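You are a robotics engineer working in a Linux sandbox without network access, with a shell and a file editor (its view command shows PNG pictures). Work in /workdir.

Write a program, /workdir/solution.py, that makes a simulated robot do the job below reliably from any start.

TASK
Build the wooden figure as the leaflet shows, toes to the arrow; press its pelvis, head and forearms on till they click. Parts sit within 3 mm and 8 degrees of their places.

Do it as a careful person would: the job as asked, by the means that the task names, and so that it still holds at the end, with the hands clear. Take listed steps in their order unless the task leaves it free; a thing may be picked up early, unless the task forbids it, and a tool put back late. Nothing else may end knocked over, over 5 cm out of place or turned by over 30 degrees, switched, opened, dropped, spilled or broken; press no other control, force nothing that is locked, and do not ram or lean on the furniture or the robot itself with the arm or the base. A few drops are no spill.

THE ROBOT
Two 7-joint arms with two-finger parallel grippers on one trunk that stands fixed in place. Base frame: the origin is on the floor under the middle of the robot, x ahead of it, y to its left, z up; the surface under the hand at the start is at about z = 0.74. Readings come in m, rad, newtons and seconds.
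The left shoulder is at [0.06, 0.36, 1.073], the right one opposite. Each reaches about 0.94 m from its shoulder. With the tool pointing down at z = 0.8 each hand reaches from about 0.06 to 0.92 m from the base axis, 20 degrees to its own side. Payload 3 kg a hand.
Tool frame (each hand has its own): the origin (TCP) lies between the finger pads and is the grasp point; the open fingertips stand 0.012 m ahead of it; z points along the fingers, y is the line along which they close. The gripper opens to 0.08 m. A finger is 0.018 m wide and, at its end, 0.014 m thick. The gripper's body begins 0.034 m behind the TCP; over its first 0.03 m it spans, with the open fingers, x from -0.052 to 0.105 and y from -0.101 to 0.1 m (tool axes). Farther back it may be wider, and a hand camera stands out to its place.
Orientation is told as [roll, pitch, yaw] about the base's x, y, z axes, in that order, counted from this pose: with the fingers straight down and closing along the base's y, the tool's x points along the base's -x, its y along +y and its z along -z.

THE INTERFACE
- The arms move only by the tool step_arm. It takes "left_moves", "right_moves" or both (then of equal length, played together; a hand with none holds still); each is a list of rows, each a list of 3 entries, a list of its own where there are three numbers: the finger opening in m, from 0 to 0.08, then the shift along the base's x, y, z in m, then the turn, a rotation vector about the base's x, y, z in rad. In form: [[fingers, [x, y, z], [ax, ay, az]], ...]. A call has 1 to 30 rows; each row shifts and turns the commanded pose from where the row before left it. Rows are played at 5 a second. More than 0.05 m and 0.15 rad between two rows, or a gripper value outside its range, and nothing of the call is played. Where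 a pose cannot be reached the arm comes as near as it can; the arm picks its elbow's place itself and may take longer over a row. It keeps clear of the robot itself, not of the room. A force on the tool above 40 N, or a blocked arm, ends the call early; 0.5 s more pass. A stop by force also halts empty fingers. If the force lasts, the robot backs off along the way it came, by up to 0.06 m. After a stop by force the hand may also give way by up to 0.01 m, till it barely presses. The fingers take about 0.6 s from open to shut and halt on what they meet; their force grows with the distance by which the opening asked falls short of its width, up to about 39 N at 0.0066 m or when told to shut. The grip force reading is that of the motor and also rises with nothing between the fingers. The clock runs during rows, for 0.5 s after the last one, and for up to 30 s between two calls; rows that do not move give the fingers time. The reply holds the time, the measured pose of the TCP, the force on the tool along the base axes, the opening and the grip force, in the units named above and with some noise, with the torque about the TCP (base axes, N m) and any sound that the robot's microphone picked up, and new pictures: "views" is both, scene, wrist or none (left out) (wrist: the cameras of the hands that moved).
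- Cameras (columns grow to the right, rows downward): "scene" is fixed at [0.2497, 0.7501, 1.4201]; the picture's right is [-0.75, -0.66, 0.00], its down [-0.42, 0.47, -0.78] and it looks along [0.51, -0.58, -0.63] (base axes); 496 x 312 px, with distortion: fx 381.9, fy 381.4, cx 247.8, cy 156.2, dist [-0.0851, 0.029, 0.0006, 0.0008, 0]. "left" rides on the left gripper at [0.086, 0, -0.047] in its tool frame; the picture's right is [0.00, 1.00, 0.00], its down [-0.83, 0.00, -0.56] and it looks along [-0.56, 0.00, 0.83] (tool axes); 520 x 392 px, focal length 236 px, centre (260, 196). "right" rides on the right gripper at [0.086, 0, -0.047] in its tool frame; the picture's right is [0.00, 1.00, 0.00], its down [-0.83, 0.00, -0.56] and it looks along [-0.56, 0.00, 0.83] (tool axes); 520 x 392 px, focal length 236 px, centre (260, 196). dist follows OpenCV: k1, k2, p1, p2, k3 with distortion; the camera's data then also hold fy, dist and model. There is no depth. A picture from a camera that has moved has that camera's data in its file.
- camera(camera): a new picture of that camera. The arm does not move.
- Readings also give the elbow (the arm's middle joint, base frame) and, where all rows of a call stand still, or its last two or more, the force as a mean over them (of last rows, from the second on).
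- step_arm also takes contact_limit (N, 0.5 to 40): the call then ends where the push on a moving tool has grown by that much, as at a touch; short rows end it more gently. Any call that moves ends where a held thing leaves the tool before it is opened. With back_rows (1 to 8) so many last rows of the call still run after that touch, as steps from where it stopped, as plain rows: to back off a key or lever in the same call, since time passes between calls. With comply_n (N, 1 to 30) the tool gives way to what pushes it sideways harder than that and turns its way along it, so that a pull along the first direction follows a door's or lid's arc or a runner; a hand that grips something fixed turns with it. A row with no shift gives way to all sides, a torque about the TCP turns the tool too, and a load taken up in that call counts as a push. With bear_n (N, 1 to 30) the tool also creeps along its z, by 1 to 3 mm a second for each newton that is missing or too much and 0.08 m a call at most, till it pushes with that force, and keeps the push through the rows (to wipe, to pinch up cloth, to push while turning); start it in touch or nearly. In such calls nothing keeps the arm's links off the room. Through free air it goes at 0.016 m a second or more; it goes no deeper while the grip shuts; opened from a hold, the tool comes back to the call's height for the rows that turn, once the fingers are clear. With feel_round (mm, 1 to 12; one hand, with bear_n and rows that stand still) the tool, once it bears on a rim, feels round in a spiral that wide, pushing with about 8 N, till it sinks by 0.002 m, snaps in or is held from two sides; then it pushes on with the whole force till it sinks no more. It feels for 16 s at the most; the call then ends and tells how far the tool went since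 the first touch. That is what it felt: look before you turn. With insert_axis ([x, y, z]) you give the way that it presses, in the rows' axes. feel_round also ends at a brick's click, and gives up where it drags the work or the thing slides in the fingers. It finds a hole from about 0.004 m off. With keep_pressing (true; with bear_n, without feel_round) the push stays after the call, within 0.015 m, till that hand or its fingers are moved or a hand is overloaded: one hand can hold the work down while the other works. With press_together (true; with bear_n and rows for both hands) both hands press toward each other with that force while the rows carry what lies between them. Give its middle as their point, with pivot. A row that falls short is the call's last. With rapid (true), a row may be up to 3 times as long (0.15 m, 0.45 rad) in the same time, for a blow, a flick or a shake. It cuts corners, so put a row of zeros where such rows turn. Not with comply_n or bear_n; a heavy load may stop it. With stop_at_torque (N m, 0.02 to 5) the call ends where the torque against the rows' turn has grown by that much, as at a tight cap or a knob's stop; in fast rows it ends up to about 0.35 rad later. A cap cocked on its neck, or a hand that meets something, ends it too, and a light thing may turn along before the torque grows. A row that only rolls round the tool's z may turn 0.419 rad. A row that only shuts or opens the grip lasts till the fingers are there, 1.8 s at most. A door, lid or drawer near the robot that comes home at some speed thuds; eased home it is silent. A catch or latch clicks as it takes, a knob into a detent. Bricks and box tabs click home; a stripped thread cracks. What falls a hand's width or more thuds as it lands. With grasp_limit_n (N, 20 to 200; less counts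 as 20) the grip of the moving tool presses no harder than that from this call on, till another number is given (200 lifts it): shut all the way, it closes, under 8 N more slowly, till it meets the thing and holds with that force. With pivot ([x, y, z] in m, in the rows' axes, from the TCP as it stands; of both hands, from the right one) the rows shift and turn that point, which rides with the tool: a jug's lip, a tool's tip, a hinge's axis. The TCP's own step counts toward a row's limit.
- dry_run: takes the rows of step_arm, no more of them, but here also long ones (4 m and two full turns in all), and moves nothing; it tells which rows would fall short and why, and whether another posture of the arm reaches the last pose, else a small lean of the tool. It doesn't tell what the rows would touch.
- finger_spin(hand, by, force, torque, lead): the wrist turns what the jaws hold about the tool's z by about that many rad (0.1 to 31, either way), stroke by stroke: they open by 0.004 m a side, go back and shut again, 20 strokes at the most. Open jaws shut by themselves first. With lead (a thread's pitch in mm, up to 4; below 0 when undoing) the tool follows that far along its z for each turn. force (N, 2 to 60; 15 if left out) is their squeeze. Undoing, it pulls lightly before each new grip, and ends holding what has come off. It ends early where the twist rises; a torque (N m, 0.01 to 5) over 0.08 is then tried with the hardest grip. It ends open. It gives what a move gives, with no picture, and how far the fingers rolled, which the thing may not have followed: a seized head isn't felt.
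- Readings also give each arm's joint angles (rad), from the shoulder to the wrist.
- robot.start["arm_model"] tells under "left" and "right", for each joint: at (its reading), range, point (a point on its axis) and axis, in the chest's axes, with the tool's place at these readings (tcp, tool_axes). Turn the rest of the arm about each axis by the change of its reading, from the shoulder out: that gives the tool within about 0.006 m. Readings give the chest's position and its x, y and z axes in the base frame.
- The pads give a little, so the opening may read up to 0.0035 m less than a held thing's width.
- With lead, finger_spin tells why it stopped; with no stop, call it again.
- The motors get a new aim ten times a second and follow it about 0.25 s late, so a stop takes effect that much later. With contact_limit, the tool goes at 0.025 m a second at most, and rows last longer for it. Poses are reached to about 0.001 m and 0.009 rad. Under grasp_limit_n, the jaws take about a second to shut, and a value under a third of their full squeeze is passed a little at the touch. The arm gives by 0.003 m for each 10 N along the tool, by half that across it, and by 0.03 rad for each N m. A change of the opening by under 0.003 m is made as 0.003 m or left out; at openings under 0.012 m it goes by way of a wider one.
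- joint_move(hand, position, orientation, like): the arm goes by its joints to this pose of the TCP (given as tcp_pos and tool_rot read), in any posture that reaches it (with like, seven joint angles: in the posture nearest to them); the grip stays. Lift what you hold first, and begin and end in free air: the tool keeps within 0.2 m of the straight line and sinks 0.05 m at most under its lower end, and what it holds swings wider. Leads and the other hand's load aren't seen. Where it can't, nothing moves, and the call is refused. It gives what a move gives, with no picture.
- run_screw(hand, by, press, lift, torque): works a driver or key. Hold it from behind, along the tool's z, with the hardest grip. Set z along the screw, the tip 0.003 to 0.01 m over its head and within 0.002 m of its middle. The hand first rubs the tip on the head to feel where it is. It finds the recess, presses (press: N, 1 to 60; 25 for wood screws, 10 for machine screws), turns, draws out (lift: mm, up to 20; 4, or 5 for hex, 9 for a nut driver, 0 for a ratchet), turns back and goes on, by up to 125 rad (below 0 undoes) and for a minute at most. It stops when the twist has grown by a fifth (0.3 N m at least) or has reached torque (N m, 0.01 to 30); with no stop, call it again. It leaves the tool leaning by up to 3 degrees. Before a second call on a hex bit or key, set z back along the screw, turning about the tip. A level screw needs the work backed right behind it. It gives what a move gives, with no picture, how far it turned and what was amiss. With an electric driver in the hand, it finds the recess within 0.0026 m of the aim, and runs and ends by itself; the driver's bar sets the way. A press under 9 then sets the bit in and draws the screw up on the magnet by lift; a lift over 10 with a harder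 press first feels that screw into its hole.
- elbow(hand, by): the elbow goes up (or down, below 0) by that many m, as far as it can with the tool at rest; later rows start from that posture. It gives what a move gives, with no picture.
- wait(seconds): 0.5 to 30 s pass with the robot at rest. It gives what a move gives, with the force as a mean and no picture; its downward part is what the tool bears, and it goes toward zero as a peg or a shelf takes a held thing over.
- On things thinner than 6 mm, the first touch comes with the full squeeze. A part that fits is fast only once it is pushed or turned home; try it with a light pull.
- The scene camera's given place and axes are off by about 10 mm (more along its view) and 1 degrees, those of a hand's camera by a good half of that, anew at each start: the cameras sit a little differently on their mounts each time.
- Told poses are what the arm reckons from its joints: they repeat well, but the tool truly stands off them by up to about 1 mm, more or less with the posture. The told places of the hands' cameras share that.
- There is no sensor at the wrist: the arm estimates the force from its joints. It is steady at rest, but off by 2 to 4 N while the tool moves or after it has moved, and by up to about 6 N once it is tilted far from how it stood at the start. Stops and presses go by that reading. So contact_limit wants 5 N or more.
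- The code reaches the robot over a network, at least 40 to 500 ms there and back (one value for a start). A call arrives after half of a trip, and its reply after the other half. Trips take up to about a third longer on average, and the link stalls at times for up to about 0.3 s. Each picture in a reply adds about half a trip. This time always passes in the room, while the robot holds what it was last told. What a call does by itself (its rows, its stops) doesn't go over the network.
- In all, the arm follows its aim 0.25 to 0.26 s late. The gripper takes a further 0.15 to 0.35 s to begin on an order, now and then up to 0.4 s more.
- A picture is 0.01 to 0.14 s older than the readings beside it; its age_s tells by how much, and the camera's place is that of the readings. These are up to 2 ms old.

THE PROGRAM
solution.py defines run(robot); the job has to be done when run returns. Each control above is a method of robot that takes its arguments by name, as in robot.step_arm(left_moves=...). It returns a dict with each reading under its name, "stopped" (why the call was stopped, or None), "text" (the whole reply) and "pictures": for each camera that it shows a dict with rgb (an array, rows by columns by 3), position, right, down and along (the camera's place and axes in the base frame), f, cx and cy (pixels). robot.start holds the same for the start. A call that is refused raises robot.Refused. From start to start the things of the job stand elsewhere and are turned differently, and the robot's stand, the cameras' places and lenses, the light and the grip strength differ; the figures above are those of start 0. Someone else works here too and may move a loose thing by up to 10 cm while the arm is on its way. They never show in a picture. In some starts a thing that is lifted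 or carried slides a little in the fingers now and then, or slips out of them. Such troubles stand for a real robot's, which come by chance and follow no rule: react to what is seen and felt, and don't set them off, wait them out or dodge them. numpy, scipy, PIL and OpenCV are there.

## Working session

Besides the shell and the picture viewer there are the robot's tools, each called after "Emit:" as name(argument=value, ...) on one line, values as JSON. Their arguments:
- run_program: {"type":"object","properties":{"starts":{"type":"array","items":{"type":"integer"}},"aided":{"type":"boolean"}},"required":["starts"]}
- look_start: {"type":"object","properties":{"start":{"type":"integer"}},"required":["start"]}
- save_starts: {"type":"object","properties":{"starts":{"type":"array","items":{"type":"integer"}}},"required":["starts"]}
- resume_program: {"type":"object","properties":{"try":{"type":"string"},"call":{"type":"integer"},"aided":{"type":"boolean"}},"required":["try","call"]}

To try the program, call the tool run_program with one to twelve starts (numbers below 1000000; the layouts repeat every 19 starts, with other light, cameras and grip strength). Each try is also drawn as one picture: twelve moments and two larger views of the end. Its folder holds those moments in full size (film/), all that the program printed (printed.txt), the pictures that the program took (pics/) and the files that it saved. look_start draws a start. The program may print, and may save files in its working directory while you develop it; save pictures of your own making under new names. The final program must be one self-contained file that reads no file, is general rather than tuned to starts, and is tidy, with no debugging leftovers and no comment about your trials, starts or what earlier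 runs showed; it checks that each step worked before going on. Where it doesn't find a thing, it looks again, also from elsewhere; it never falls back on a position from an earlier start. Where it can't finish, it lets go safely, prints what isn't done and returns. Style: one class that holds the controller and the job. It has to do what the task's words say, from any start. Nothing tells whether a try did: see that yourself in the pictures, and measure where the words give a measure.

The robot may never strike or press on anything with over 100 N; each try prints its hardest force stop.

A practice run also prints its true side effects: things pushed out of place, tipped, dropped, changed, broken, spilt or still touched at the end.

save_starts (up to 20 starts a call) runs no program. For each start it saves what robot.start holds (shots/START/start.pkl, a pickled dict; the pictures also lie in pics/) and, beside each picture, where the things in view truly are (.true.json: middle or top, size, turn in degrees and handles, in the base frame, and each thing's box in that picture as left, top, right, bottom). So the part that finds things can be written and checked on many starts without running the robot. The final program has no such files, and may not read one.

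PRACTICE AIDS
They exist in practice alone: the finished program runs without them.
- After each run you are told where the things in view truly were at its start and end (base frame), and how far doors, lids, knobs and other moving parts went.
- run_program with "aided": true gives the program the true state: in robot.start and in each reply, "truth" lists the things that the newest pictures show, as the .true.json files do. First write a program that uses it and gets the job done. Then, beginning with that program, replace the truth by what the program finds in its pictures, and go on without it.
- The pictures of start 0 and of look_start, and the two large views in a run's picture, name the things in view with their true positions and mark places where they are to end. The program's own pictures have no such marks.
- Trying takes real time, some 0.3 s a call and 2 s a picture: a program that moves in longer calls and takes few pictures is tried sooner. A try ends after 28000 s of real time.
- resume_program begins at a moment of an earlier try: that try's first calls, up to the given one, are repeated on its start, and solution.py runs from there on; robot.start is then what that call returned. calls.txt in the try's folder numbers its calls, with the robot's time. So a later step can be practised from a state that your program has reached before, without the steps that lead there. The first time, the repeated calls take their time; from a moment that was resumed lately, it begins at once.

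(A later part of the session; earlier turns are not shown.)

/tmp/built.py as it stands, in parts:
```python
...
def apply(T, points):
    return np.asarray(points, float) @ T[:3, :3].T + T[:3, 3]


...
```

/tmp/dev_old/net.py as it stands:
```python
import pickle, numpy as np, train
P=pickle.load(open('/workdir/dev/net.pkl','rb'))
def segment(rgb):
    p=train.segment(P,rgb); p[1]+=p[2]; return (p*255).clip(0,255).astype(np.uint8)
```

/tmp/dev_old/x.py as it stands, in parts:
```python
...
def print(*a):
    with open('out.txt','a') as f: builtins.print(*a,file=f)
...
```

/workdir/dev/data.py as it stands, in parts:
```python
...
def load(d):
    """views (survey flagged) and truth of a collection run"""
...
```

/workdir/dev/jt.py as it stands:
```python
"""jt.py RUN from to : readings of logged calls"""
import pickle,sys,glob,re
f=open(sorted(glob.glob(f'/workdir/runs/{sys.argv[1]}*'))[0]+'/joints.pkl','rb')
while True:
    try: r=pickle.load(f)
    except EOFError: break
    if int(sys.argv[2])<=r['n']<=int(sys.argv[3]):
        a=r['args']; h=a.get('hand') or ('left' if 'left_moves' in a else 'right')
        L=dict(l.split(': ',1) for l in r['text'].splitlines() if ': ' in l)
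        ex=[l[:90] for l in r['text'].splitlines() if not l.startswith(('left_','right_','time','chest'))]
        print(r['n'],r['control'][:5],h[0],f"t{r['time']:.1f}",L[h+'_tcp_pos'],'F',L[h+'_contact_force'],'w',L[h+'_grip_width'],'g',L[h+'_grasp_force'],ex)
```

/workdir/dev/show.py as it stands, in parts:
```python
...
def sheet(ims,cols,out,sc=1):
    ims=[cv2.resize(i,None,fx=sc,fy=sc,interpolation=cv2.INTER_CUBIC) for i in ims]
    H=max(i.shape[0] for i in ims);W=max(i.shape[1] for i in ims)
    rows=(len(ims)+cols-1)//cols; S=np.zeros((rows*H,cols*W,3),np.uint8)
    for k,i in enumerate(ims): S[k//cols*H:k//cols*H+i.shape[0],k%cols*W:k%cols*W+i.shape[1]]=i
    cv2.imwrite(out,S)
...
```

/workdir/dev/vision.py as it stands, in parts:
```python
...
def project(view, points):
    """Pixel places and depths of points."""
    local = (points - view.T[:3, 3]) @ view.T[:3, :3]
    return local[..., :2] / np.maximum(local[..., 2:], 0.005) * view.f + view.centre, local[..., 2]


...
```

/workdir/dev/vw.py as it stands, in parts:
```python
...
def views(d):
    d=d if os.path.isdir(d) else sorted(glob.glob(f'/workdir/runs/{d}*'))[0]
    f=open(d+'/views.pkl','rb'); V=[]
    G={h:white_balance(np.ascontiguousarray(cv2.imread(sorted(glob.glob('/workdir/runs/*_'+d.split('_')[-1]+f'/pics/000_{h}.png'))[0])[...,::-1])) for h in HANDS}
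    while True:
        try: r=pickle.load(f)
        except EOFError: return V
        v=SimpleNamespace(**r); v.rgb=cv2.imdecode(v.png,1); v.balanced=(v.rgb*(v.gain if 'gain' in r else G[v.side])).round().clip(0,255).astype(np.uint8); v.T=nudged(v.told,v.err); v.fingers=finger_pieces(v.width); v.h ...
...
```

```bash
cd /workdir/dev; cat shapes.py; cat vm.py | head -30; tail -12 ../runs/032_start84/out.txt | cut -c1-200; grep -n "neck" ../runs/032_start84/out.txt | cut -c1-200 | head
```

```text
from kin import *
from scipy.spatial import ConvexHull
from types import SimpleNamespace

TABLE = 0.74
BOARD = TABLE + 0.008
NOTHING, WOOD, HOLE, STEEL, DISC, PRINT = range(6)
GLARE = 0.6  # Brightly lit wood may pass for the white print: this much of what seems print counts as wood.
ARM_SLOPE = np.radians(40)


def lathe(profile, depth=1.0, power=2.0, corners=20):
    """Corners of a body along z from (height, half width) pairs; depth and power make it oval or boxy."""
    a = np.arange(corners) * 2 * np.pi / corners
    ring = np.column_stack([np.cos(a), np.sin(a)])
    ring = np.sign(ring) * abs(ring) ** (2 / power) * [1, depth]
    return np.vstack([np.column_stack([ring * r, np.full(corners, z)]) for z, r in profile])


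def ball(centre, radius, low=-1.0, high=1.0):
    a = np.linspace(np.arcsin(low), np.arcsin(high), 8)
    return lathe(zip(radius * np.sin(a), radius * np.cos(a) + 0.01)) * 1.01 + centre


def block(xs, ys, zs):
    return np.array([(x, y, z) for x in xs for y in ys for z in zs], float)


def mouth(z, radius, x=0.0):
    return HOLE, lathe([(z - 0.1, radius), (z + 0.1, radius)], corners=16) + [x, 0, 0]


def pin(low, high, radius):
    return lathe([(low, radius), (high - radius, radius), (high - 0.3 * radius, 0.75 * radius), (high, 0.3 * radius)], corners=10)


def shoulder(side):
    """The frame of a shoulder pin on the chest, in mm."""
    return frame([29 * side, 0, 41.3], [np.cos(ARM_SLOPE) * side, 0, np.sin(ARM_SLOPE)], [side, 0, -1])


def convex(material, corners):
    """A convex piece from points in mm."""
    hull = ConvexHull(corners / 1000)
    corners = hull.points[hull.vertices]
    centre = (corners.min(0) + corners.max(0)) / 2
    cones = hull.points[hull.simplices] - centre
    inside = centre + np.average(cones.sum(1) / 4, 0, abs(np.linalg.det(cones)))
    return SimpleNamespace(material=material, corners=corners, faces=np.unique(hull.equations.round(6), axis=0),
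                           inside=inside, volume=hull.volume,
                           centre=centre, radius=np.linalg.norm(corners - centre, axis=1).max())


def moved(piece, T):
    normals = piece.faces[:, :3] @ T[:3, :3].T
    return SimpleNamespace(material=piece.material, corners=apply(T, piece.corners), centre=apply(T, piece.centre),
                           faces=np.column_stack([normals, piece.faces[:, 3] - normals @ T[:3, 3]]), radius=piece.radius)


def skin_of(piece, step):
    """Points spread over a piece's surface."""
    grid = block(*[np.linspace(a, b, int((b - a) / step) + 2) for a, b in zip(piece.corners.min(0), piece.corners.max(0))])
    depth = grid @ piece.faces[:, :3].T + piece.faces[:, 3]
    return (grid - depth.max(1, keepdims=True) * piece.faces[depth.argmax(1), :3])[abs(depth.max(1)) < step / 2]


def shape(*pieces):
    pieces = [convex(*piece) for piece in pieces]
    skin = [skin_of(piece, 0.008 if piece.material == DISC else 0.004) for piece in pieces if piece.material not in (HOLE, PRINT)]
    wood = [piece for piece in pieces if piece.material in (WOOD, DISC)]
    middle = np.average([piece.inside for piece in wood], 0, [piece.volume for piece in wood])
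    return SimpleNamespace(pieces=pieces, skin=np.vstack(skin), middle=middle, volume=sum(piece.volume for piece in wood))


def tube(profile, hole):
    return shape((WOOD, lathe(profile)), mouth(0, hole), mouth(profile[-1][0], hole))


FOOTPRINT = np.vstack([lathe([(22, 7), (22.3, 7)]) + [x, y, 0] for x in (-5, 5) for y in (7, -32)])
SHAPES = {
    "base": shape((DISC, lathe([(0, 68), (20, 68), (22, 66)], corners=40)),
                  (PRINT, FOOTPRINT + [14, 0, 0]), (PRINT, FOOTPRINT - [14, 0, 0]),
                  (PRINT, np.vstack([block([-7.5, 7.5], [-43], [22, 22.3]), block([0], [-56], [22, 22.3])])),
                  (STEEL, pin(22, 184, 2) + [14, 0, 0]), (STEEL, pin(22, 184, 2) - [14, 0, 0])),
    "foot": shape((WOOD, block([-9, 9], [-7.3, 10], [0, 14.8])),
                  (WOOD, np.vstack([block([-9, 9], [-7.3], [0, 14.8]), block([-9.8, 9.8], [-26.3], [0, 8.7]),
                                    block([-6, 6], [-34.8], [0, 6])])), mouth(0, 3.3), mouth(15, 3.3)),
    "shin": tube([(0, 6.3), (3, 7.3), (40, 10.3), (50, 9.8), (55, 9.1), (58, 7.5)], 3.3),
    "knee": shape((WOOD, ball([0, 0, 7], 8.8, -0.79, 0.79)), mouth(0, 3.3), mouth(14, 3.3)),
    "thigh": tube([(0, 7.4), (3, 8.6), (27, 11.25), (40, 12.2), (48, 12.1), (54, 10.8), (58, 7.2)], 3.3),
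    "pelvis": shape((WOOD, lathe([(0, 23.5), (4, 26.5), (10, 27.1), (17, 26.5), (26, 24.1), (32, 20.1)], 0.564, 3.0, 32)),
                    (STEEL, block([-3, 3], [-3, 3], [32, 127])), mouth(0, 3.3, 14), mouth(0, 3.3, -14)),
    "waist": tube([(0, 9.1), (2.6, 11.3), (5.5, 12.55), (8.3, 13.05), (11.1, 12.55), (14, 11.3), (16.6, 9.1)], 4.9),
    "chest": shape((WOOD, lathe([(0, 17.9), (10, 21.7), (20, 23.8), (32, 25.8), (42, 25.8), (47, 24.9), (50.6, 23)], 0.62, 2.6, 28)),
                   *[(WOOD, ball(shoulder(side)[:3, 3], 9.5)) for side in (1, -1)],
                   *[(STEEL, apply(shoulder(side), pin(9, 27.5, 2.3))) for side in (1, -1)],
                   *[(HOLE, block([-3.8, 3.8], [-3.8, 3.8], [z - 0.1, z + 0.1])) for z in (0, 50.6)]),
    "neck": tube([(0, 7.3), (1.5, 8.5), (10.5, 8.5), (12, 7.3)], 4.9),
    "head": shape((WOOD, lathe([(0, 8), (5, 11), (12, 13.1), (19.5, 14.45), (26, 14.55), (32, 13.4), (37.5, 10.1), (40.5, 5.3),
                                (41.7, 1.5)])), mouth(0, 4.9)),
    "upper arm": shape((WOOD, lathe([(0, 7), (3, 8.4), (10, 9.1), (25, 8.6), (42, 7.1)])), (WOOD, ball([0, 0, 45.8], 7.2, -0.8, 0.7)),
                       (STEEL, pin(50.8, 61.5, 2.4)), mouth(0, 3.3)),
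    "forearm": shape((WOOD, lathe([(0, 6.4), (3, 7.4), (10, 7.8), (38, 5.4)])), (WOOD, ball([0, 0, 40.3], 5.1)),
                     (WOOD, ball([0, 0, 0], 1) * [8.6, 4.3, 15.2] + [0, 0, 55.6]), mouth(0, 3)),
}
ROD_ROOM = [convex(WOOD, lathe([(22, 8), (120, 8)]))]
STOCK = ["base", "pelvis", "waist", "chest", "neck", "head"] + 2 * ["foot", "shin", "knee", "thigh", "upper arm", "forearm"]


def pierce(piece, T, origin, rays):
    """How far along each ray the piece at pose T is met; infinite where it is missed."""
    origin, rays = apply(inv(T), origin), rays @ T[:3, :3]
    depth = np.full(len(rays), np.inf)
    near = np.linalg.norm(np.cross(piece.centre - origin, unit(rays)), axis=1) < piece.radius
    if near.any():
        slope = rays[near] @ piece.faces[:, :3].T + 1e-12
        reach = -(piece.faces[:, :3] @ origin + piece.faces[:, 3]) / slope
        enter, leave = np.where(slope < 0, reach, 0).max(1), np.where(slope > 0, reach, np.inf).min(1)
        depth[near] = np.where(enter < leave, enter, np.inf)
    return depth


def gripper_boxes(opening):
    """Boxes (low and high corner, tool frame) around the gripper; the first four are the fingers."""
    w = opening * 500
    fingers = [[(-9, w, -10), (9, w + 15, 12)], [(-11, w + 2, -34), (11, w + 27, -10)]]
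    fingers += [[(a[0], -b[1], a[2]), (b[0], -a[1], b[2])] for a, b in fingers]
    body = [[(-21, -102, -100), (21, 102, -34)], [(-53, -17, -100), (0, 17, -44)], [(0, -9, -105), (90, 9, -55)],
            [(64, -16, -70), (107, 16, -33)], [(-48, -48, -200), (48, 48, -95)], [(-25, -102, -145), (25, 102, -95)]]
    return np.array(fingers + body) / 1000


def box_distance(boxes, points):
    """Distance of each point from the nearest of the boxes."""
    points = points.astype(np.float32)[..., None, :]
    gap = np.maximum(np.maximum(boxes[:, 0].astype(np.float32) - points, points - boxes[:, 1].astype(np.float32)), 0)
    return np.sqrt(np.einsum("...i,...i", gap, gap).min(-1))


def board_distance(boards, points):
    """How far points lie beside the nearest board; below zero over it."""
    return np.min([(abs(apply(inv(T), points)[..., :2]) - half).max(-1) for T, half in boards], 0, initial=1.0)
"""usage: vm.py 'RUN:idx[:radius]' ... : crops + net maps from several runs"""
from vw import *
ims=[]; C={}
for a in sys.argv[1:]:
    r,i,*k=a.split(':'); V=C.setdefault(r,None) or views(r); C[r]=V; v=V[int(i)]; r=int(k[0]) if k else 130
    c=project(v,apply(v.tool,[0,0,0.012]))[0] if r<196 else np.array([260,196])
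    if len(k)>1: c=np.array([int(k[1]),int(k[2])])
    x0,y0=np.clip(c-r,0,np.maximum([520-2*r,392-2*r],0)).astype(int); sc=400/(2*r)
    im=np.ascontiguousarray(overlay(v,allbodies(v),sc,(x0,y0,x0+2*r,y0+2*r))); cv2.putText(im,a[-12:],(3,15),0,0.5,(0,0,255),1); ims.append(im)
    if not os.environ.get('NOMAP'): ims.append(cv2.resize(mapimg(segment(v.balanced))[y0:y0+2*r,x0:x0+2*r],None,fx=sc,fy=sc))
sheet(ims,4,'/workdir/v/a.png')
   v197 carrier base d[-0.   0.   0.1] a[ 0.  0. -0.] sh0.99/328 err[1.6 0.7 1.1] tilt0/0 yaw-91/-91
   v197 foot angle 0.5 sh0.99/82 err[0.9 0.9 1.6] tilt0/0 yaw-90/-90
== step 29 see that the figure stands whole c485 t1351.6 real999
   v199 carrier chest d[-1.4 -0.6  1. ] a[ 0.1 -0.1 -2.7] sh0.94/102 err[-0.6  0.1  1.6] tilt0/0 yaw-92/-92
   v199 sits head True d[-0.4 -0.4  3.9] sh0.94/95 w0.96 err[ 0.4  1.2 -2.6] tilt0/3 yaw57/112
   v199 sits upper arm True d[ 0.2 -0.8 -0.3] sh0.97/80 w0.89 err[-0.2  1.2  2.2] tilt50/52 yaw-160/-27
   v199 sits upper arm True d[ 1.6  2.1 -0.3] sh0.89/94 w0.95 err[-3.1 -1.4  2.1] tilt50/52 yaw85/-66
   v199 sits forearm False d[ 0.  -0.5 -1.1] sh0.67/120 w0.41 
   v201 carrier chest d[-0.2 -0.1  0. ] a[-0.1 -0.1  0. ] sh0.95/121 err[-0.9  0.1  1.6] tilt0/0 yaw-92/-92
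   v201 carrier upper arm d[-0.4 -1.  -0.1] a[-0.3 -0.1  0. ] sh0.96/85 err[-0.6  0.2  2. ] tilt50/52 yaw-160/-27
   v201 sits forearm True d[ 0.7 -0.  -1. ] sh0.70/117 w0.60 
   v201 sits forearm True d[ 3.8 -0.1 -0.9] sh0.99/202 w0.95 
148:== step 18 put the neck on c348 t974.3 real727
149:c348 grip neck right at[ 522.9 -235.1  740.9] tilt0 w17+16 cost0.8
150:   v141 see neck d[ 0.2 -0.5  0.1] sh1.00/123 err[0.1 0.4 1. ] tilt0/0 yaw-170/86
151:   v142 grip neck d[ 0.1  0.3 -0.8] a[-0.  -0.2  0. ] sh1.00/62 err[0.4 0.  0.9] tilt0/0 yaw-171/83
152:   v143 grip neck d[0.  0.1 0.5] a[ 0. -0.  0.] sh1.00/62 err[-0.2  0.2  1.2] tilt1/1 yaw148/42
158:   v147 sits neck True d[0.9 0.3 1.1] sh0.86/22 w0.85 err[-0.3 -0.4 -0.7] tilt0/0 yaw148/42
```

```bash
cd /workdir/dev; export OPENBLAS_NUM_THREADS=1; sed -n 148,159p ../runs/032_start84/out.txt | cut -c1-200; python3 - <<'EOF'
from vw import *
ims=[]
for r,idx in (('032_start84',[159,198,199]),('032_start85',[143,182,183])):
    V=views(r)
    for i in idx:
        v=V[i]; head=[T for k,T in v.bodies if k=='head'][0]
        c=project(v,apply(head,[0,0,0.0]))[0].astype(int); R=45
        x0,y0=np.clip(c-R,0,[520-2*R,392-2*R])
        ims.append(cv2.resize(v.rgb[y0:y0+2*R,x0:x0+2*R],None,fx=4.5,fy=4.5,interpolation=cv2.INTER_CUBIC))
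sheet(ims,3,'/workdir/v/a.png')
EOF
```

```text
== step 18 put the neck on c348 t974.3 real727
c348 grip neck right at[ 522.9 -235.1  740.9] tilt0 w17+16 cost0.8
   v141 see neck d[ 0.2 -0.5  0.1] sh1.00/123 err[0.1 0.4 1. ] tilt0/0 yaw-170/86
   v142 grip neck d[ 0.1  0.3 -0.8] a[-0.  -0.2  0. ] sh1.00/62 err[0.4 0.  0.9] tilt0/0 yaw-171/83
   v143 grip neck d[0.  0.1 0.5] a[ 0. -0.  0.] sh1.00/62 err[-0.2  0.2  1.2] tilt1/1 yaw148/42
   v144 carrier pelvis d[-0.5 -0.1  0.5] a[-0.3 -0.   0.2] sh0.92/63 err[-1.5  0.1  0.3] tilt0/0 yaw88/89
   v145 carrier pelvis d[ 0.4  0.1 -0.6] a[-0.2 -0.   0.1] sh0.82/51 err[-1.1  0.5 -0.3] tilt0/0 yaw88/89
   v145 c362 over seat [ 0.9  0.4 29.6] pin27 F[-1.9 -0.5  0.1]
   v146 c364 over seat [ 0.3 -0.4 20.6] pin27 F[ 0.6 -1.3 -0.3]
   v146 c364 over seat [ 0.3 -0.4 20.6] pin27 F[ 0.6 -1.3 -0.3]
   v147 sits neck True d[0.9 0.3 1.1] sh0.86/22 w0.85 err[-0.3 -0.4 -0.7] tilt0/0 yaw148/42
== step 19 put the head on c367 t1021.5 real764
```

View /workdir/v/a.png

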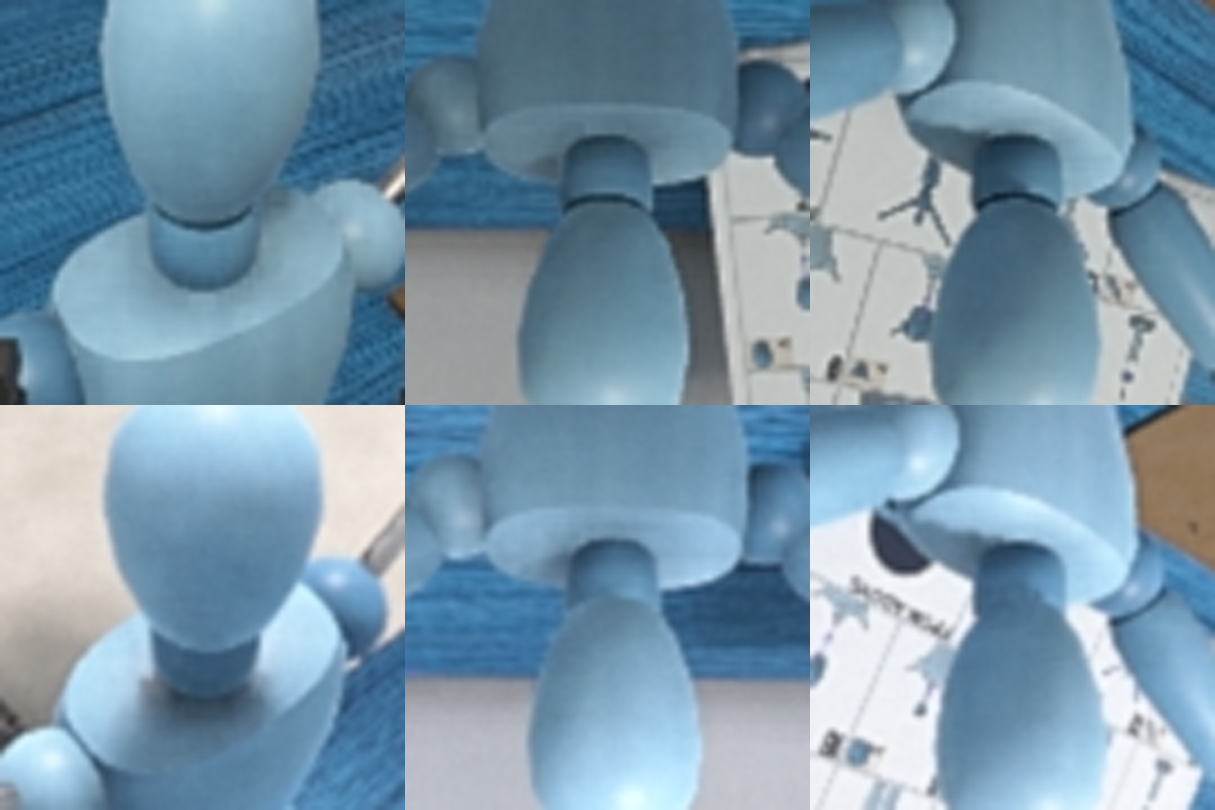

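```bash
cd /workdir/dev; cat > /tmp/tr2.py <<'EOF'
import pickle,sys,glob,numpy as np
def views(run):
    with open(f'{run}/views.pkl','rb') as f:
        while True:
            try: yield pickle.load(f)
            except EOFError: return
for run in sorted(sum([glob.glob('/workdir/runs/'+a) for a in sys.argv[1:]],[])):
    last={}
    try: V=list(views(run))
    except Exception: continue
    for k,v in enumerate(V):
        tr=v.get('truth') or []
        ch=[t for t in tr if t['name']=='figure chest' and t['centre'][2]>0.98]
        if not ch or v['held']: continue
        c=np.array(ch[0]['centre'])
        for t in tr:
            if t['name'] in('figure forearm','upper arm') and t['centre'][2]>1.0:
                d=np.array(t['centre'])-c; last[t['name'][-7:],int(d[1]>0)]=(round(np.hypot(*d[:2])*1000,1),round(d[2]*1000),t['tilt'])
    print(run[-11:],*[f'{k[0][:3]}{k[1]} {v}' for k,v in sorted(last.items())])
EOF
python3 /tmp/tr2.py '032*' '027*' '026*' '025*' '024*' | sed 's/np.float64//g'; grep -h -B2 "heard: snap" ../runs/032_start8[1-5]/out.txt | grep -A1 "pin10" | cut -c1-150 | grep -v "^--" | tail -24
```

```text
024_start59 per0 ((60.0), 36, 52) per1 ((59.0), 36, 52)
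024_start61
024_start63
024_start64
025_start66 per0 ((59.1), 36, 52) per1 ((60.1), 36, 53)
025_start68 for1 ((103.9), 71, 52) per0 ((59.5), 36, 52) per1 ((60.0), 36, 52)
025_start70 per0 ((59.0), 36, 52) per1 ((59.0), 36, 52)
025_start71 per0 ((59.1), 36, 52) per1 ((59.1), 36, 52)
026_start72 for1 ((103.5), 70, 52) per0 ((59.2), 36, 52) per1 ((59.2), 36, 52)
026_start73 per0 ((59.1), 36, 52) per1 ((59.1), 36, 52)
026_start74
026_start75 per0 ((59.0), 36, 52) per1 ((59.1), 36, 52)
027_start74
027_start76 per0 ((60.0), 36, 52) per1 ((59.0), 36, 52)
027_start77 per0 ((59.3), 36, 52) per1 ((59.3), 36, 52)
027_start78 per0 ((60.0), 36, 52) per1 ((59.0), 36, 52)
027_start79 per0 ((59.0), 36, 52) per1 ((60.0), 36, 52)
027_start80 per0 ((59.0), 36, 52) per1 ((60.0), 36, 52)
032_start74 for0 ((104.1), 71, 52) for1 ((103.2), 70, 52) per0 ((60.1), 36, 52) per1 ((59.1), 36, 52)
032_start81 for0 ((103.3), 70, 52) per0 ((59.2), 36, 52) per1 ((60.2), 36, 52)
032_start82 per0 ((59.0), 36, 52) per1 ((59.0), 36, 52)
032_start83 per0 ((60.0), 36, 52) per1 ((59.0), 36, 52)
032_start84 for1 ((104.0), 70, 52) per0 ((59.0), 36, 52) per1 ((59.0), 36, 52)
032_start85 per0 ((60.0), 36, 52) per1 ((59.0), 36, 52)
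   c491 step_arm lim=12 None ['heard: snap'] r F[-4.  -7.3  6.4] p[ 613.9 -126.7 1069.3]
   v211 c508 over seat [-0.9  0.4 12.9] pin10 F[2.2 2.4 0. ]
   v212 c510 over seat [-1.3  1.   2.7] pin10 F[ 2.2  1.9 -0.6]
   c511 step_arm lim=12 None ['heard: snap'] r F[1.  4.1 3.8] p[ 607.3  116.5 1069.4]
   v219 c526 over seat [ 0.3  0.5 13.2] pin10 F[ 0.8  2.2 -3.1]
   v220 c528 over seat [-0.1  0.3  3.2] pin10 F[ 1.4  0.1 -4.7]
   c529 step_arm lim=12 None ['heard: snap'] r F[ 1.8 -4.7  4.8] p[ 598.4 -117.  1070.1]
   v226 c550 over seat [-0.4 -0.4 13.7] pin10 F[-0.7  2.5  0.1]
   v227 c552 over seat [0.  0.3 2.4] pin10 F[-1.1  1.4  1. ]
   c553 step_arm lim=12 None ['heard: snap'] r F[-0.4  6.4  8. ] p[ 617.5   92.5 1072.7]
   v237 c576 over seat [0.7 0.4 3.3] pin10 F[1.3 1.4 0.2]
   c577 step_arm lim=12 None [] l F[ 1.4 -1.4  0.3] p[ 616.7 -120.4 1055.2]
   v183 c450 over seat [ 0.1  0.3 13.5] pin10 F[0.6 2.2 2. ]
   v184 c452 over seat [-0.5  0.   2.9] pin10 F[-0.1  1.2  1.9]
   c453 step_arm lim=12 None ['heard: snap'] r F[0.3 5.8 6.9] p[ 675.6   93.2 1054.7]
   v191 c468 over seat [ 0.3 -0.5 12.9] pin10 F[-1.3 -0.4  0.1]
   v192 c470 over seat [0.6 0.5 2.8] pin10 F[ 0.9 -0.7  0.6]
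   c471 step_arm lim=12 None ['heard: snap'] r F[-0.2 -5.6  6. ] p[ 669.6 -117.8 1071. ]
   v167 c413 over seat [ 0.7 -0.3 13.6] pin10 F[ 3.9 -0.7  2.3]
   v168 c415 over seat [0.2 0.3 2.4] pin10 F[ 3.9 -0.3  2.5]
   c416 step_arm lim=12 None ['heard: snap'] r F[ 3.1 -5.7  8.9] p[ 575.9 -118.7 1070. ]
   v175 c434 over seat [-0.5 -0.8 13.7] pin10 F[ 2.7  2.6 -1.1]
   v176 c436 over seat [-0.4 -1.   2.1] pin10 F[ 1.7  0.7 -0.5]
   c437 step_arm lim=12 None ['heard: snap'] r F[1.7 5.6 4.3] p[ 585.4   91.5 1053.5]
```

```bash
cd /workdir/dev; awk '/^== step 23/{p=1} /^== step 27/{p=0} p' ../runs/032_start83/out.txt | cut -c1-190 | head -70
```

```text
== step 23 put the left forearm on c446 t1104.4 real918
c446 grip forearm right at[ 640.2 -290.5  749.2] tilt38 w8+16 cost0.8
   v177 see forearm d[-0.1 -0.1  0. ] sh0.96/161 err[ 0.1 -0.6  1.6] tilt0/0 yaw-96/-90
   v180 carrier chest d[ 0.4  0.4 -0.1] a[-0.1 -0.1 -1.1] sh1.00/39 err[ 0.4 -0.1  0.5] tilt0/0 yaw-89/91
   v180 carrier upper arm d[0.9 1.3 0.5] a[-0.5 -0.2  0.6] sh0.96/114 err[0.3 0.2 2. ] tilt50/52 yaw51/16
   v181 carrier chest d[-0.   0.2 -0. ] a[-0.1  0.  -0.6] sh1.00/64 err[0.3 0.1 0.5] tilt0/0 yaw-89/91
   v181 carrier upper arm d[ 0.  -0.4 -0.2] a[-0.4 -0.  -0.6] sh0.98/150 err[ 0.6 -0.1  1.6] tilt51/52 yaw50/16
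   v181 c459 over seat [ 0.2 -0.3 12.9] pin10 F[-1.9  1.5  1.7]
   v182 c461 over seat [-0.1  0.1  9.1] pin10 F[-1.8  4.9  5.9]
   v185 carrier chest d[-0.2 -0.5 -0. ] a[ 0.1 -0.   0.2] sh0.98/64 err[ 0.1 -0.4  0.5] tilt0/0 yaw-89/92
   v185 carrier upper arm d[-0.3 -0.8 -0.5] a[-0.2 -0.  -1.1] sh0.99/150 err[0.7 0.2 1.1] tilt51/52 yaw49/15
   v185 c466 over seat [ 0.7 -0.3 13. ] pin10 F[-0.4  1.7  1.9]
   v186 c468 over seat [-0.8 -1.2  8.4] pin10 F[-0.1  4.3  5.5]
   v189 carrier chest d[-0.  -0.3  0.2] a[ 0.  -0.   0.5] sh0.98/60 err[ 1.1 -0.7  0.6] tilt0/0 yaw-89/92
   v189 carrier upper arm d[-0.3 -0.6  0.2] a[ 0.2 -0.   0. ] sh0.99/153 err[ 0.4 -0.5  1.4] tilt51/51 yaw49/16
   v189 c473 over seat [ 1.4  0.5 13.6] pin10 F[-1.7  2.2  1.2]
   v190 c475 over seat [ 1.4 -0.3  9.2] pin10 F[-1.7  5.9  5.6]
   v193 carrier chest d[ 0.  -0.4 -0.3] a[-0.   0.  -0.2] sh1.00/60 err[ 1.1 -0.1  0.4] tilt0/0 yaw-89/91
   v193 carrier upper arm d[ 0.  -0.1  0.1] a[ 0.1  0.  -0.6] sh0.99/152 err[0.6 0.4 1.5] tilt51/51 yaw48/16
   v193 c480 over seat [-1.7  0.2 13. ] pin10 F[-0.1  0.9  1.9]
   c481 step_arm lim=9 row 14 :  changed by as much as was asked; the commanded pose now lies [] r F[-0.5  3.7  3.5] p[ 617.9  102.2 1080.6]
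   v194 c482 over seat [-3.6 -0.9 11. ] pin10 F[-0.6  3.5  3.3]
   v197 carrier chest d[-0.  -0.2 -0.3] a[-0.1 -0.   0.1] sh0.98/59 err[ 1.1 -0.2  0.1] tilt0/0 yaw-89/91
   v197 carrier upper arm d[ 0.2 -0.  -0.3] a[-0.1 -0.   0.7] sh0.98/154 err[0.5 0.4 1.1] tilt51/51 yaw49/16
   v197 c487 over seat [-0.4  1.3 13.7] pin10 F[-0.7  0.1  1.4]
   c488 step_arm lim=9 row 13 :  changed by as much as was asked; the commanded pose now lies [] r F[0.6 3.2 3.1] p[ 615.7  103.8 1078.2]
   v198 c489 over seat [-1.8  1.6 11.2] pin10 F[0.5 3.3 3.1]
   v201 carrier chest d[-0.3  0.2  0.7] a[ 0.1 -0.  -0.2] sh1.00/59 err[ 0.8 -0.1  0.8] tilt0/0 yaw-89/91
   v201 carrier upper arm d[-0.6 -0.2  0.6] a[ 0.1 -0.   0.1] sh0.99/155 err[-0.2  0.2  1.7] tilt51/51 yaw49/16
   v201 c494 over seat [ 0.7 -1.5 13.6] pin10 F[ 0.2  1.  -0.6]
   v202 c496 over seat [-1.8 -1.9  8.9] pin10 F[0.3 3.8 3.8]
   c499 step_arm lim=None row 6 : the held thing left the tool; the commanded pose is now the me ['heard: thud'] r F[-0.6  1.6  0.7] p[ 598.1  137.3 1149.4]
!! STUCK the hand was stopped on its way @ look
   c502 step_arm lim=20 None [] r F[-1.9  1.3  2.8] p[ 618.8  123.2 1092.2]
v221 stock missing [] lying ['forearm']
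c537 grip forearm right at[ 640.3 -350.7  749. ] tilt38 w8+16 cost1.9
   v222 see forearm d[0.3 0.4 1. ] sh0.93/76 err[  57.6 -442.2   39.4] tilt0/94 yaw-90/20
   v224 grip forearm d[0.4 0.2 1.1] a[-0.1 -2.5 -0.1] sh0.13/15 
   v225 carrier chest d[-1.  -0.3  1.2] a[-0.1 -0.  -0.7] sh0.98/54 err[0.7 0.3 0.9] tilt0/0 yaw-90/92
   v225 carrier upper arm d[-1.1 -0.6  1.1] a[-0.  -0.1  0.6] sh0.97/30 err[0.7 0.3 1.7] tilt51/51 yaw49/18
   v226 carrier chest d[-0.1  0.6 -0.1] a[-0.   0.1 -0.5] sh1.00/78 err[0.7 0.9 0.8] tilt0/0 yaw-91/92
   v226 carrier upper arm d[-1.2  1.   0.1] a[ 0.   0.1 -1. ] sh0.91/32 err[-0.1  1.3  1.8] tilt51/51 yaw48/18
   v226 c550 over seat [-0.4 -0.4 13.7] pin10 F[-0.7  2.5  0.1]
   v227 c552 over seat [0.  0.3 2.4] pin10 F[-1.1  1.4  1. ]
   c553 step_arm lim=12 None ['heard: snap'] r F[-0.4  6.4  8. ] p[ 617.5   92.5 1072.7]
   v228 sits forearm False d[ 0.1  0.5 -0.5] sh1.00/7 w0.67 
   v230 carrier chest d[-0.2 -1.2  0.4] a[ 0.2 -0.1  2.8] sh0.96/111 err[ 0.4 -0.4  1.2] tilt0/0 yaw-88/92
   v230 carrier upper arm d[ 1.  -1.3 -0.1] a[-0.  -0.1  2.4] sh0.99/76 err[-0.1 -0.   1.6] tilt51/52 yaw51/17
   v230 sits forearm True d[ 0.3  0.5 -0.7] sh0.94/118 w0.85 
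== step 24 press the clicking parts home c559 t1350.9 real1101
== step 25 put the right forearm on c559 t1350.9 real1101
c559 grip forearm left at[595.2  59.9 748.5] tilt15 w12+16 cost3.2
   v232 see forearm d[ 0.2 -0.5 -0.2] sh1.00/179 
   v234 grip forearm d[-0.2 -0.2 -0. ] a[-0.   0.7 -0.3] sh0.54/56 
   v235 grip forearm d[-3.9  1.1  2. ] a[ 0.5 -1.4  0.6] sh0.55/49 
   v235 weak chest sh0.80/10
   v235 weak chest sh0.88/8
   v235 carrier chest d[ 0.2  0.6 -0.8] a[ 0.1 -0.1  0. ] sh0.88/8 err[0.5 0.2 0.4] tilt0/0 yaw-88/92
   v235 carrier upper arm d[ 0.2 -1.6 -0.3] a[ 0.5 -0.1  0.3] sh0.84/69 err[ 0.   1.4 -0.6] tilt51/53 yaw93/-36
   v236 grip forearm d[-0.2 -0.4  0.1] a[ 0.  -0.3 -0.2] sh0.69/48 
   v236 weak chest sh0.91/11
   v236 weak chest sh0.92/12
   v236 carrier chest d[-0.1  0.2  0.1] a[ 0.  -0.1 -0.1] sh0.92/12 err[0.4 0.4 0.4] tilt0/0 yaw-88/92
   v236 carrier upper arm d[ 0.  -0.3  0.4] a[ 0.4 -0.  -0. ] sh0.82/74 err[ 0.   0.9 -0.3] tilt51/53 yaw93/-36
   v236 c574 over seat [ 0.2  0.3 14. ] pin10 F[ 0.8  2.2 -1.3]
   v237 grip forearm d[-0.1 -0.3  0.2] a[ 0.  -0.8 -0.2] sh0.70/43 
   v237 c576 over seat [0.7 0.4 3.3] pin10 F[1.3 1.4 0.2]
   c577 step_arm lim=12 None [] l F[ 1.4 -1.4  0.3] p[ 616.7 -120.4 1055.2]
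   c578 step_arm lim=20 None ['heard: snap'] l F[ 1.  -5.2 10.4] p[ 616.3 -115.5 1054.2]
   v238 sits forearm True d[-1.4  2.5 -1.7] sh0.97/91 w0.95 
```

```bash
cd /workdir/dev; cat sight.py
```

```text
from find import *
from net import segment

# Views of the table's left half: where the camera is, the spot that it looks at, and the way that the fingers point.
SURVEY = [((0.40, 0.38, 1.07), (0.58, 0.38), (1, 0)), ((0.36, 0.12, 1.07), (0.50, 0.12), (1, 0.3)),
          ((0.58, 0.04, 1.12), (0.60, 0.28), (0.4, 1)), ((0.58, 0.12, 1.13), (0.74, 0.06), (1, -0.4)),
          ((0.70, 0.20, 1.11), (0.84, 0.10), (1, -0.8)), ((0.66, 0.34, 1.11), (0.79, 0.36), (1, 0.1)),
          ((0.56, 0.44, 1.10), (0.62, 0.24), (0.2, -1)), ((0.56, 0.28, 1.12), (0.52, 0.30), (1, 0.2))]
STUBBY = ("knee", "waist", "neck", "head")
PAD = np.array([0, 0, 0.003])


def middle_of(part):
    return apply(part.T, SHAPES[part.kind].middle)


def upright(T):
    return T[2, 2] > 0.999


def unlikeliness(part, grip, axes):
    """The cost of believing that a held part has gone to another grip; it slides most easily along the last of the axes."""
    shift = (apply(grip @ inv(part.grip), PAD) - PAD) @ axes
    off_pads = np.linalg.norm((apply(grip, SHAPES[part.kind].skin) - PAD)[:, ::2], axis=1).min() > 0.007
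    return 40 * np.hypot(*shift[:2]) + 4 * abs(shift[2]) + 0.15 * np.linalg.norm(gap(part.grip, grip)[1]) + off_pads


class Sight(Motion):
    # ---- seeing ----

    def bodies(self, *ignored):
        """The pieces and poses of all known parts, standing or held."""
        held = [(part, self.tool(hand) @ part.grip) for hand, part in self.held.items() if part and part not in ignored]
        return [(SHAPES[part.kind].pieces, T) for part, T in [(part, part.T) for part in self.standing(*ignored)] + held]

    def loose(self, *ignored):
        return [part for part in self.standing(*ignored) if not part.mounted]

    def look(self, hand, *goals, step=0.015, settling=False):
        """Take a picture, after a short move if there is a goal; what the hand holds is measured in it."""
        if goals:
            reply = self.slide(hand, *goals, step=step, views="wrist")
        else:
            reply = self.fingers(hand, self.opening[hand], 1, views="wrist")
        if reply["stopped"]:
            raise Stuck("the hand was stopped on its way")
        picture = reply["pictures"][hand]
        rgb = (picture["rgb"] * self.gains[hand]).round().clip(0, 255).astype(np.uint8)
        view = SimpleNamespace(rgb=rgb, maps=segment(rgb), told=told_camera(picture), f=picture["f"],
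                               centre=np.array([picture["cx"], picture["cy"]]) - 0.5, tool=self.tool(hand))
        view.T = nudged(view.told, self.mount_error[hand])
        view.hand = [(finger_pieces(self.width(hand)), view.tool)]
        part = self.held[hand]
        if part:
            self.measure_grip(hand, view, settling)
            view.hand.append((SHAPES[part.kind].pieces, view.tool @ part.grip))
        view.clear = clear_mask(view)
        return view

    def holds(self, hand):
        return self.width(hand) > 0.45 * self.held[hand].width

    def measure_grip(self, hand, view, settling):
        """Find how the held part sits: it settles along the fingers as they shut, and may slide down or pivot later."""
        part = self.held[hand]
        if not self.holds(hand):
            raise Stuck(f"the {part.kind} has slipped out")
        others, down = self.bodies(part), unit(-view.tool[2, :3] * [1, 0, 1])
        axes = frame([0, 0, 0], Z if settling else down, Y)[:3, :3]
        slack = [0.0004, 0.0003, 0.0015] if settling else [0.0002, 0.0001, 0.0004]
        rolls = (part.kind == "pelvis") * (1 - (part.grip[:3, 2] @ axes[:, 1:]) ** 2)
        riders = self.riders() if part is self.base else []
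        T, share, count = fit(part.kind, part.grip, [view], others, slack, [0.01, *0.004 + 0.026 * rolls], axes, 0.003,
                              held=True, riders=riders)
        if share < 0.75:
            shifts = [0 * Z, *(0.004 * np.vstack([X, -X, Z, -Z])), *np.outer([0.006, 0.012, 0.019, 0.027], down)]
            starts = [shifted(turn(Y, pivot) @ part.grip, shift) for shift in shifts for pivot in (0, 0.25, -0.25)]
            starts += [turn(axis, angle) @ part.grip for axis in (X, -X, Y, -Y) for angle in (0.5, 1.0) if part.kind in STUBBY]
            turn_slack = [0.15, *0.015 + 0.135 * np.maximum(rolls, part.kind in STUBBY)]
            fits = [fit(part.kind, start, [view], others, [0.0008, 0.0008, 0.004], turn_slack, axes, 0.005, held=True, riders=riders)
                    for start in starts]
            merits = [found * min(length / (0.8 * count + 1), 1) - unlikeliness(part, slid, axes) for slid, found, length in fits]
            if max(merits) > max(share + 0.15, 0.55):
                T, share, count = fits[np.argmax(merits)]
        part.grip, part.doubts = (T, 0) if share > 0.45 else (part.grip, part.doubts + 1)

    def check_grip(self, hand):
        part = self.held[hand]
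        if part.doubts > 1:
            raise Stuck(f"the {part.kind} doesn't sit in the fingers as it should")
        if not close(inv(part.grip), inv(part.taken), 0.009, 0.12 if part.kind == "pelvis" else np.pi):
            raise Stuck(f"the {part.kind} has slid too far in the fingers")

    def overview(self, hand):
        """Views of the table's half on a hand's side; with each search they lie farther from the usual places."""
        views, mirror = [], np.array([1, HANDS[hand], 1])
        for eye, at, heading in SURVEY:
            stray = self.random.uniform(-1, 1, 3) * (0.008 + 0.015 * min(self.searches, 3))
            for aside in ((0, 0, 0), (-0.04, 0, 0.07), (-0.08, 0.03, 0.14)):
                goal = aimed((np.add(eye, aside) + stray) * mirror, (np.append(at, TABLE) + 2 * stray * [1, 1, 0]) * mirror,
                             np.append(heading, 0) * mirror)
                if self.gripper_room([goal], OPEN, self.obstacles())[0] > 0.025:
                    try:
                        self.travel(hand, goal)
                    except Stuck:
                        continue
                    self.opening[hand] = OPEN
                    views.append(self.look(hand))
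                    break
        return views

    def explore(self):
        """Calibrate the hands' cameras and map the table."""
        views = []
        for hand in HANDS:
            self.gains[hand] = white_balance(self.robot.start["pictures"][hand]["rgb"])
            seen = self.overview(hand)
            self.mount_error[hand], misfit = calibrate(seen)
            if misfit > 0.001:
                seen += self.overview(hand)
                self.mount_error[hand], misfit = calibrate(seen)
            views += seen
        self.map_table(views)
        self.in_doubt = any(part.T is None for part in self.parts)

    def map_table(self, views):
        (self.front, self.back, self.end), self.boards, easel = find_scenery(views)
        self.take_stock(views)
        taken = cKDTree(self.obstacles()[len(self.fixtures):, :2])
        pegs = [peg for peg in find_pegs(views, self.boards) if taken.query(peg[:2])[0] > 0.004]
        pegs += [part.T[:3, 3] for part in self.loose() if part.T[2, 2] > 0.99 and board_distance(self.boards, part.T[:3, 3]) < 0]
        self.fixtures = np.vstack([easel] + [block([x - 0.001, x + 0.001], [y - 0.001, y + 0.001], BOARD + np.array([0.003, 0.008]))
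                                             for x, y, _ in pegs])

    def take_stock(self, views):
        """Find the figure and all loose parts anew."""
        T = find_base(views, self.riders())
        if T is not None:
            self.carry(self.base, T)
        loose = [part for part in self.parts if not part.mounted]
        for part in loose:
            part.T = None
        rods = [part.T @ pose([x, 0, 0]) for part in self.standing() if part is self.base for x in (0.014, -0.014)]
        known = self.bodies() + [(ROD_ROOM, rod) for rod in rods]
        for kind, T in find_parts(views, [part.kind for part in loose], self.level, (self.front, self.end), (self.back, 0.66), known):
            if all(np.linalg.norm((T - rod)[:2, 3]) > 0.006 for rod in rods):
                next(part for part in loose if part.kind == kind and part.T is None).T = T

    def search(self):
        """Look over the whole table again."""
        self.take_stock([view for hand in HANDS for view in self.overview(hand)])
        self.in_doubt, self.unseen = False, self.unseen[:0]
        self.searches = self.searches + 1 if any(part.T is None for part in self.parts) else 0

    def views_of(self, point, count, elevation):
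        """Pictures of a point on the figure from so many sides."""
        points, views = self.obstacles(), []
        tree, options = cKDTree(points), []
        for azimuth, rise in itertools.product(np.radians(np.arange(90, 271, 22.5)), (elevation, elevation + 0.3)):
            toward = np.array([np.cos(azimuth) * np.cos(rise), np.sin(azimuth) * np.cos(rise), np.sin(rise)])
            for sense in (1, -1):
                T = aimed(point + 0.19 * toward, point, sense * toward * [1, 1, 0])
                if self.gripper_room([T], OPEN, points)[0] > 0.012:
                    options.append((toward, T, abs(azimuth - np.pi) + rise))
        choices = [[cost + extra + 0.5 * self.parked(hand), hand, toward, T, posture] for hand in HANDS if options
                   for (toward, T, extra), posture, cost in zip(options, *self.reach(hand, [[o[1]] for o in options], tree))]
        while len(views) < count:
            cost, hand, toward, T, posture = min(choices, key=lambda choice: choice[0], default=[np.inf] * 5)
            if not np.isfinite(cost):
                raise Stuck("there is no place to look from")
            self.travel(hand, T, posture)
            views.append(self.look(hand))
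            choices = [choice for choice in choices if choice[1] == hand and choice[2] @ toward < 0.88]
        return views

    def carry(self, part, T):
        """Note a new pose for a part, and for all that sits on it."""
        for rider in self.figure():
            if rider.carrier is part:
                self.carry(rider, T @ inv(part.T) @ rider.T)
        part.T = T

    def riders(self):
        """The bodies on the base, with their poses in its frame."""
        return [(SHAPES[part.kind].pieces, inv(self.base.T) @ part.T) for part in self.figure()[1:]]

    def lose(self, part, why):
        """Give up what was believed about a part's place."""
        self.in_doubt, part.sure = True, False
        if not part.mounted:
            part.T = None
        raise Stuck(f"the {part.kind} {why}")

    def suspect(self, kind, T):
        """Keep clear of the room that a part would take at this pose, till the table has been looked over."""
        self.unseen, self.in_doubt = np.vstack([self.unseen, apply(T, SHAPES[kind].skin)]), True

    def recognise(self, part, views):
        """Measure a loose part in close views; it may turn out to be of another kind, or to be gone."""
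        others, kind = self.bodies(part), part.kind
        rivals = [p for p in self.parts if not p.mounted and p not in self.held.values()
                  and 0.55 < SHAPES[p.kind].volume / SHAPES[kind].volume < 1.8]
        found = identify(views, apply(part.T, SHAPES[kind].skin), {p.kind for p in rivals}, self.level, others, [(kind, part.T)])
        best = max(found, key=lambda k: found[k][0] * (1.03 if k == kind else 1), default=None)
        if best is not None:
            T, share, _ = fit(best, found[best][1], views, others, *leeway(found[best][1]), search=0.002)
        if best is None or share < 0.55:
            self.lose(part, "is not where it was")
        part.T = T
        if best != kind:
            next(p for p in rivals if p.kind == best).kind, part.kind = kind, best
            raise Stuck(f"what looked like the {kind} is the {best}")

    def refit(self, part, views, tip):
        """Correct the pose of a part of the figure if enough of its outline is found; the trunk takes the whole figure along."""
        others, T = self.bodies(part, *self.held.values()), part.T
        if upright(self.base.T) and T[2, 2] > 0.99:
            T = frame([*T[:2, 3], part.height], Z, T[:3, 0])
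        turn_slack = [0.002, 0.002, 0.05] if part is self.base else [0.01, 0.01, 0.06]
        T, share, count = fit(part.kind, T, views, others, [0.003, 0.003, 0.001], turn_slack, search=0.006)
        if share < 0.5 or count < 20:
            return False
        if tip is not None:
            T = fit(part.kind, T, views, others, 0.0005, 1e-4, search=0.0015, near=tip)[0]
        if part.kind in ("pelvis", "chest"):
            self.carry(self.base, shifted(self.base.T, (apply(T, SHAPES[part.kind].middle) - middle_of(part)) * [1, 1, 0]))
        self.carry(part, T)
        return True

    def measure_mounted(self, part, views, tip=None):
        """Measure a part of the figure, most of all round a pin's tip; where too little of it shows, go by the whole figure."""
        if part.kind in ("upper arm", "forearm"):
            self.measure_mounted(part.carrier, views)
        if self.refit(part, views, tip):
            return
        others = self.bodies(*self.held.values(), *self.figure())
        T, share, count = fit("base", self.base.T, views, others, [0.003, 0.003, 0.0005], [0.001, 0.001, 0.04], search=0.008,
                              riders=self.riders())
        if count > 40 and share < 0.5:
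            self.lose(self.base, "is not where it was")
        if count > 40:
            self.carry(self.base, T)
        if not self.refit(part, views, tip) and wood_share(part.kind, part.T, views, self.bodies(part, *self.held.values())) < 0.3:
            self.lose(part, "is not on the figure")

    def find_spin(self, foot, views):
        """Find how a foot is turned on its rod; its toes can't point at the other rod."""
        gain = judge(views, apply(foot.T, 0.008 * Z), 0.05, 0.0015, self.bodies(foot))
        outward = unit((foot.T - self.base.T)[:3, 3] * [1, 1, 0])
        poses = [(foot.T @ turn(Z, angle), angle) for angle in np.arange(-np.pi, np.pi, 0.12)]
        T = max((choice for choice in poses if choice[0][:3, 1] @ outward < 0.8),
                key=lambda choice: gain("foot", choice[0]) - 30 * abs(choice[1]))[0]
        fitted = fit("foot", T, views, self.bodies(foot), 0.0007, [0.003, 0.003, 0.1], search=0.003)[0]
        foot.T = T @ turn(Z, gap(T, fitted)[1][2])

    def sits(self, part, views, least):
        """Whether views show a mounted part where it should be: so great a share of its wood and outline, or more yet of its wood."""
        if part.kind == "foot":
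            self.find_spin(part, views)
        others, axes = self.bodies(part), part.T[:3, :3]
        T, share, count = fit(part.kind, part.T, views, others, [0.0015, 0.0015, 0.002], [0.015, 0.015, 0.3], axes, 0.004)
        near = np.linalg.norm(gap(part.T, T)[0]) < min(0.007, 0.24 * np.ptp(SHAPES[part.kind].skin[:, 2]))
        return near and wood_share(part.kind, T, views, others) > least + 0.25 * (share < least or count < 12)
```

```bash
cd /workdir/dev; export OPENBLAS_NUM_THREADS=1; R=032_start83; NOMAP=1 python3 vm.py $R:178:110 $R:181:60 $R:182:60 $R:186:60 $R:202:60 $R:224:110 $R:226:60 $R:227:60; python3 jt.py $R 457 462 | cut -c1-250
```

```text
457 step_ r t1138.0 [0.5983, 0.137, 1.1499] F [-1.2, 1.2, 0.2] w 0.0074 g 44.9 ["right joints allow a turn about the tool's z of: [2.443, -3.316]"]
458 step_ r t1140.3 [0.6166, 0.1162, 1.0871] F [-1.8, 0.9, 0.9] w 0.0074 g 45.4 ["right joints allow a turn about the tool's z of: [2.443, -3.491]"]
459 step_ r t1142.2 [0.6179, 0.1077, 1.0793] F [-1.9, 1.5, 1.7] w 0.0074 g 44.6 ["right joints allow a turn about the tool's z of: [2.443, -3.491]"]
460 step_ r t1145.7 [0.6169, 0.1043, 1.0773] F [-1.8, 5.1, 5.7] w 0.0074 g 45.0 ["right joints allow a turn about the tool's z of: [2.443, -3.491]"]
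461 step_ r t1146.5 [0.6169, 0.1044, 1.0773] F [-1.8, 4.9, 5.9] w 0.0074 g 44.6 ["right joints allow a turn about the tool's z of: [2.443, -3.491]"]
462 step_ r t1148.5 [0.6173, 0.1143, 1.0845] F [-2.1, 0.9, 0.2] w 0.0074 g 45.2 ["right joints allow a turn about the tool's z of: [2.443, -3.491]"]
```

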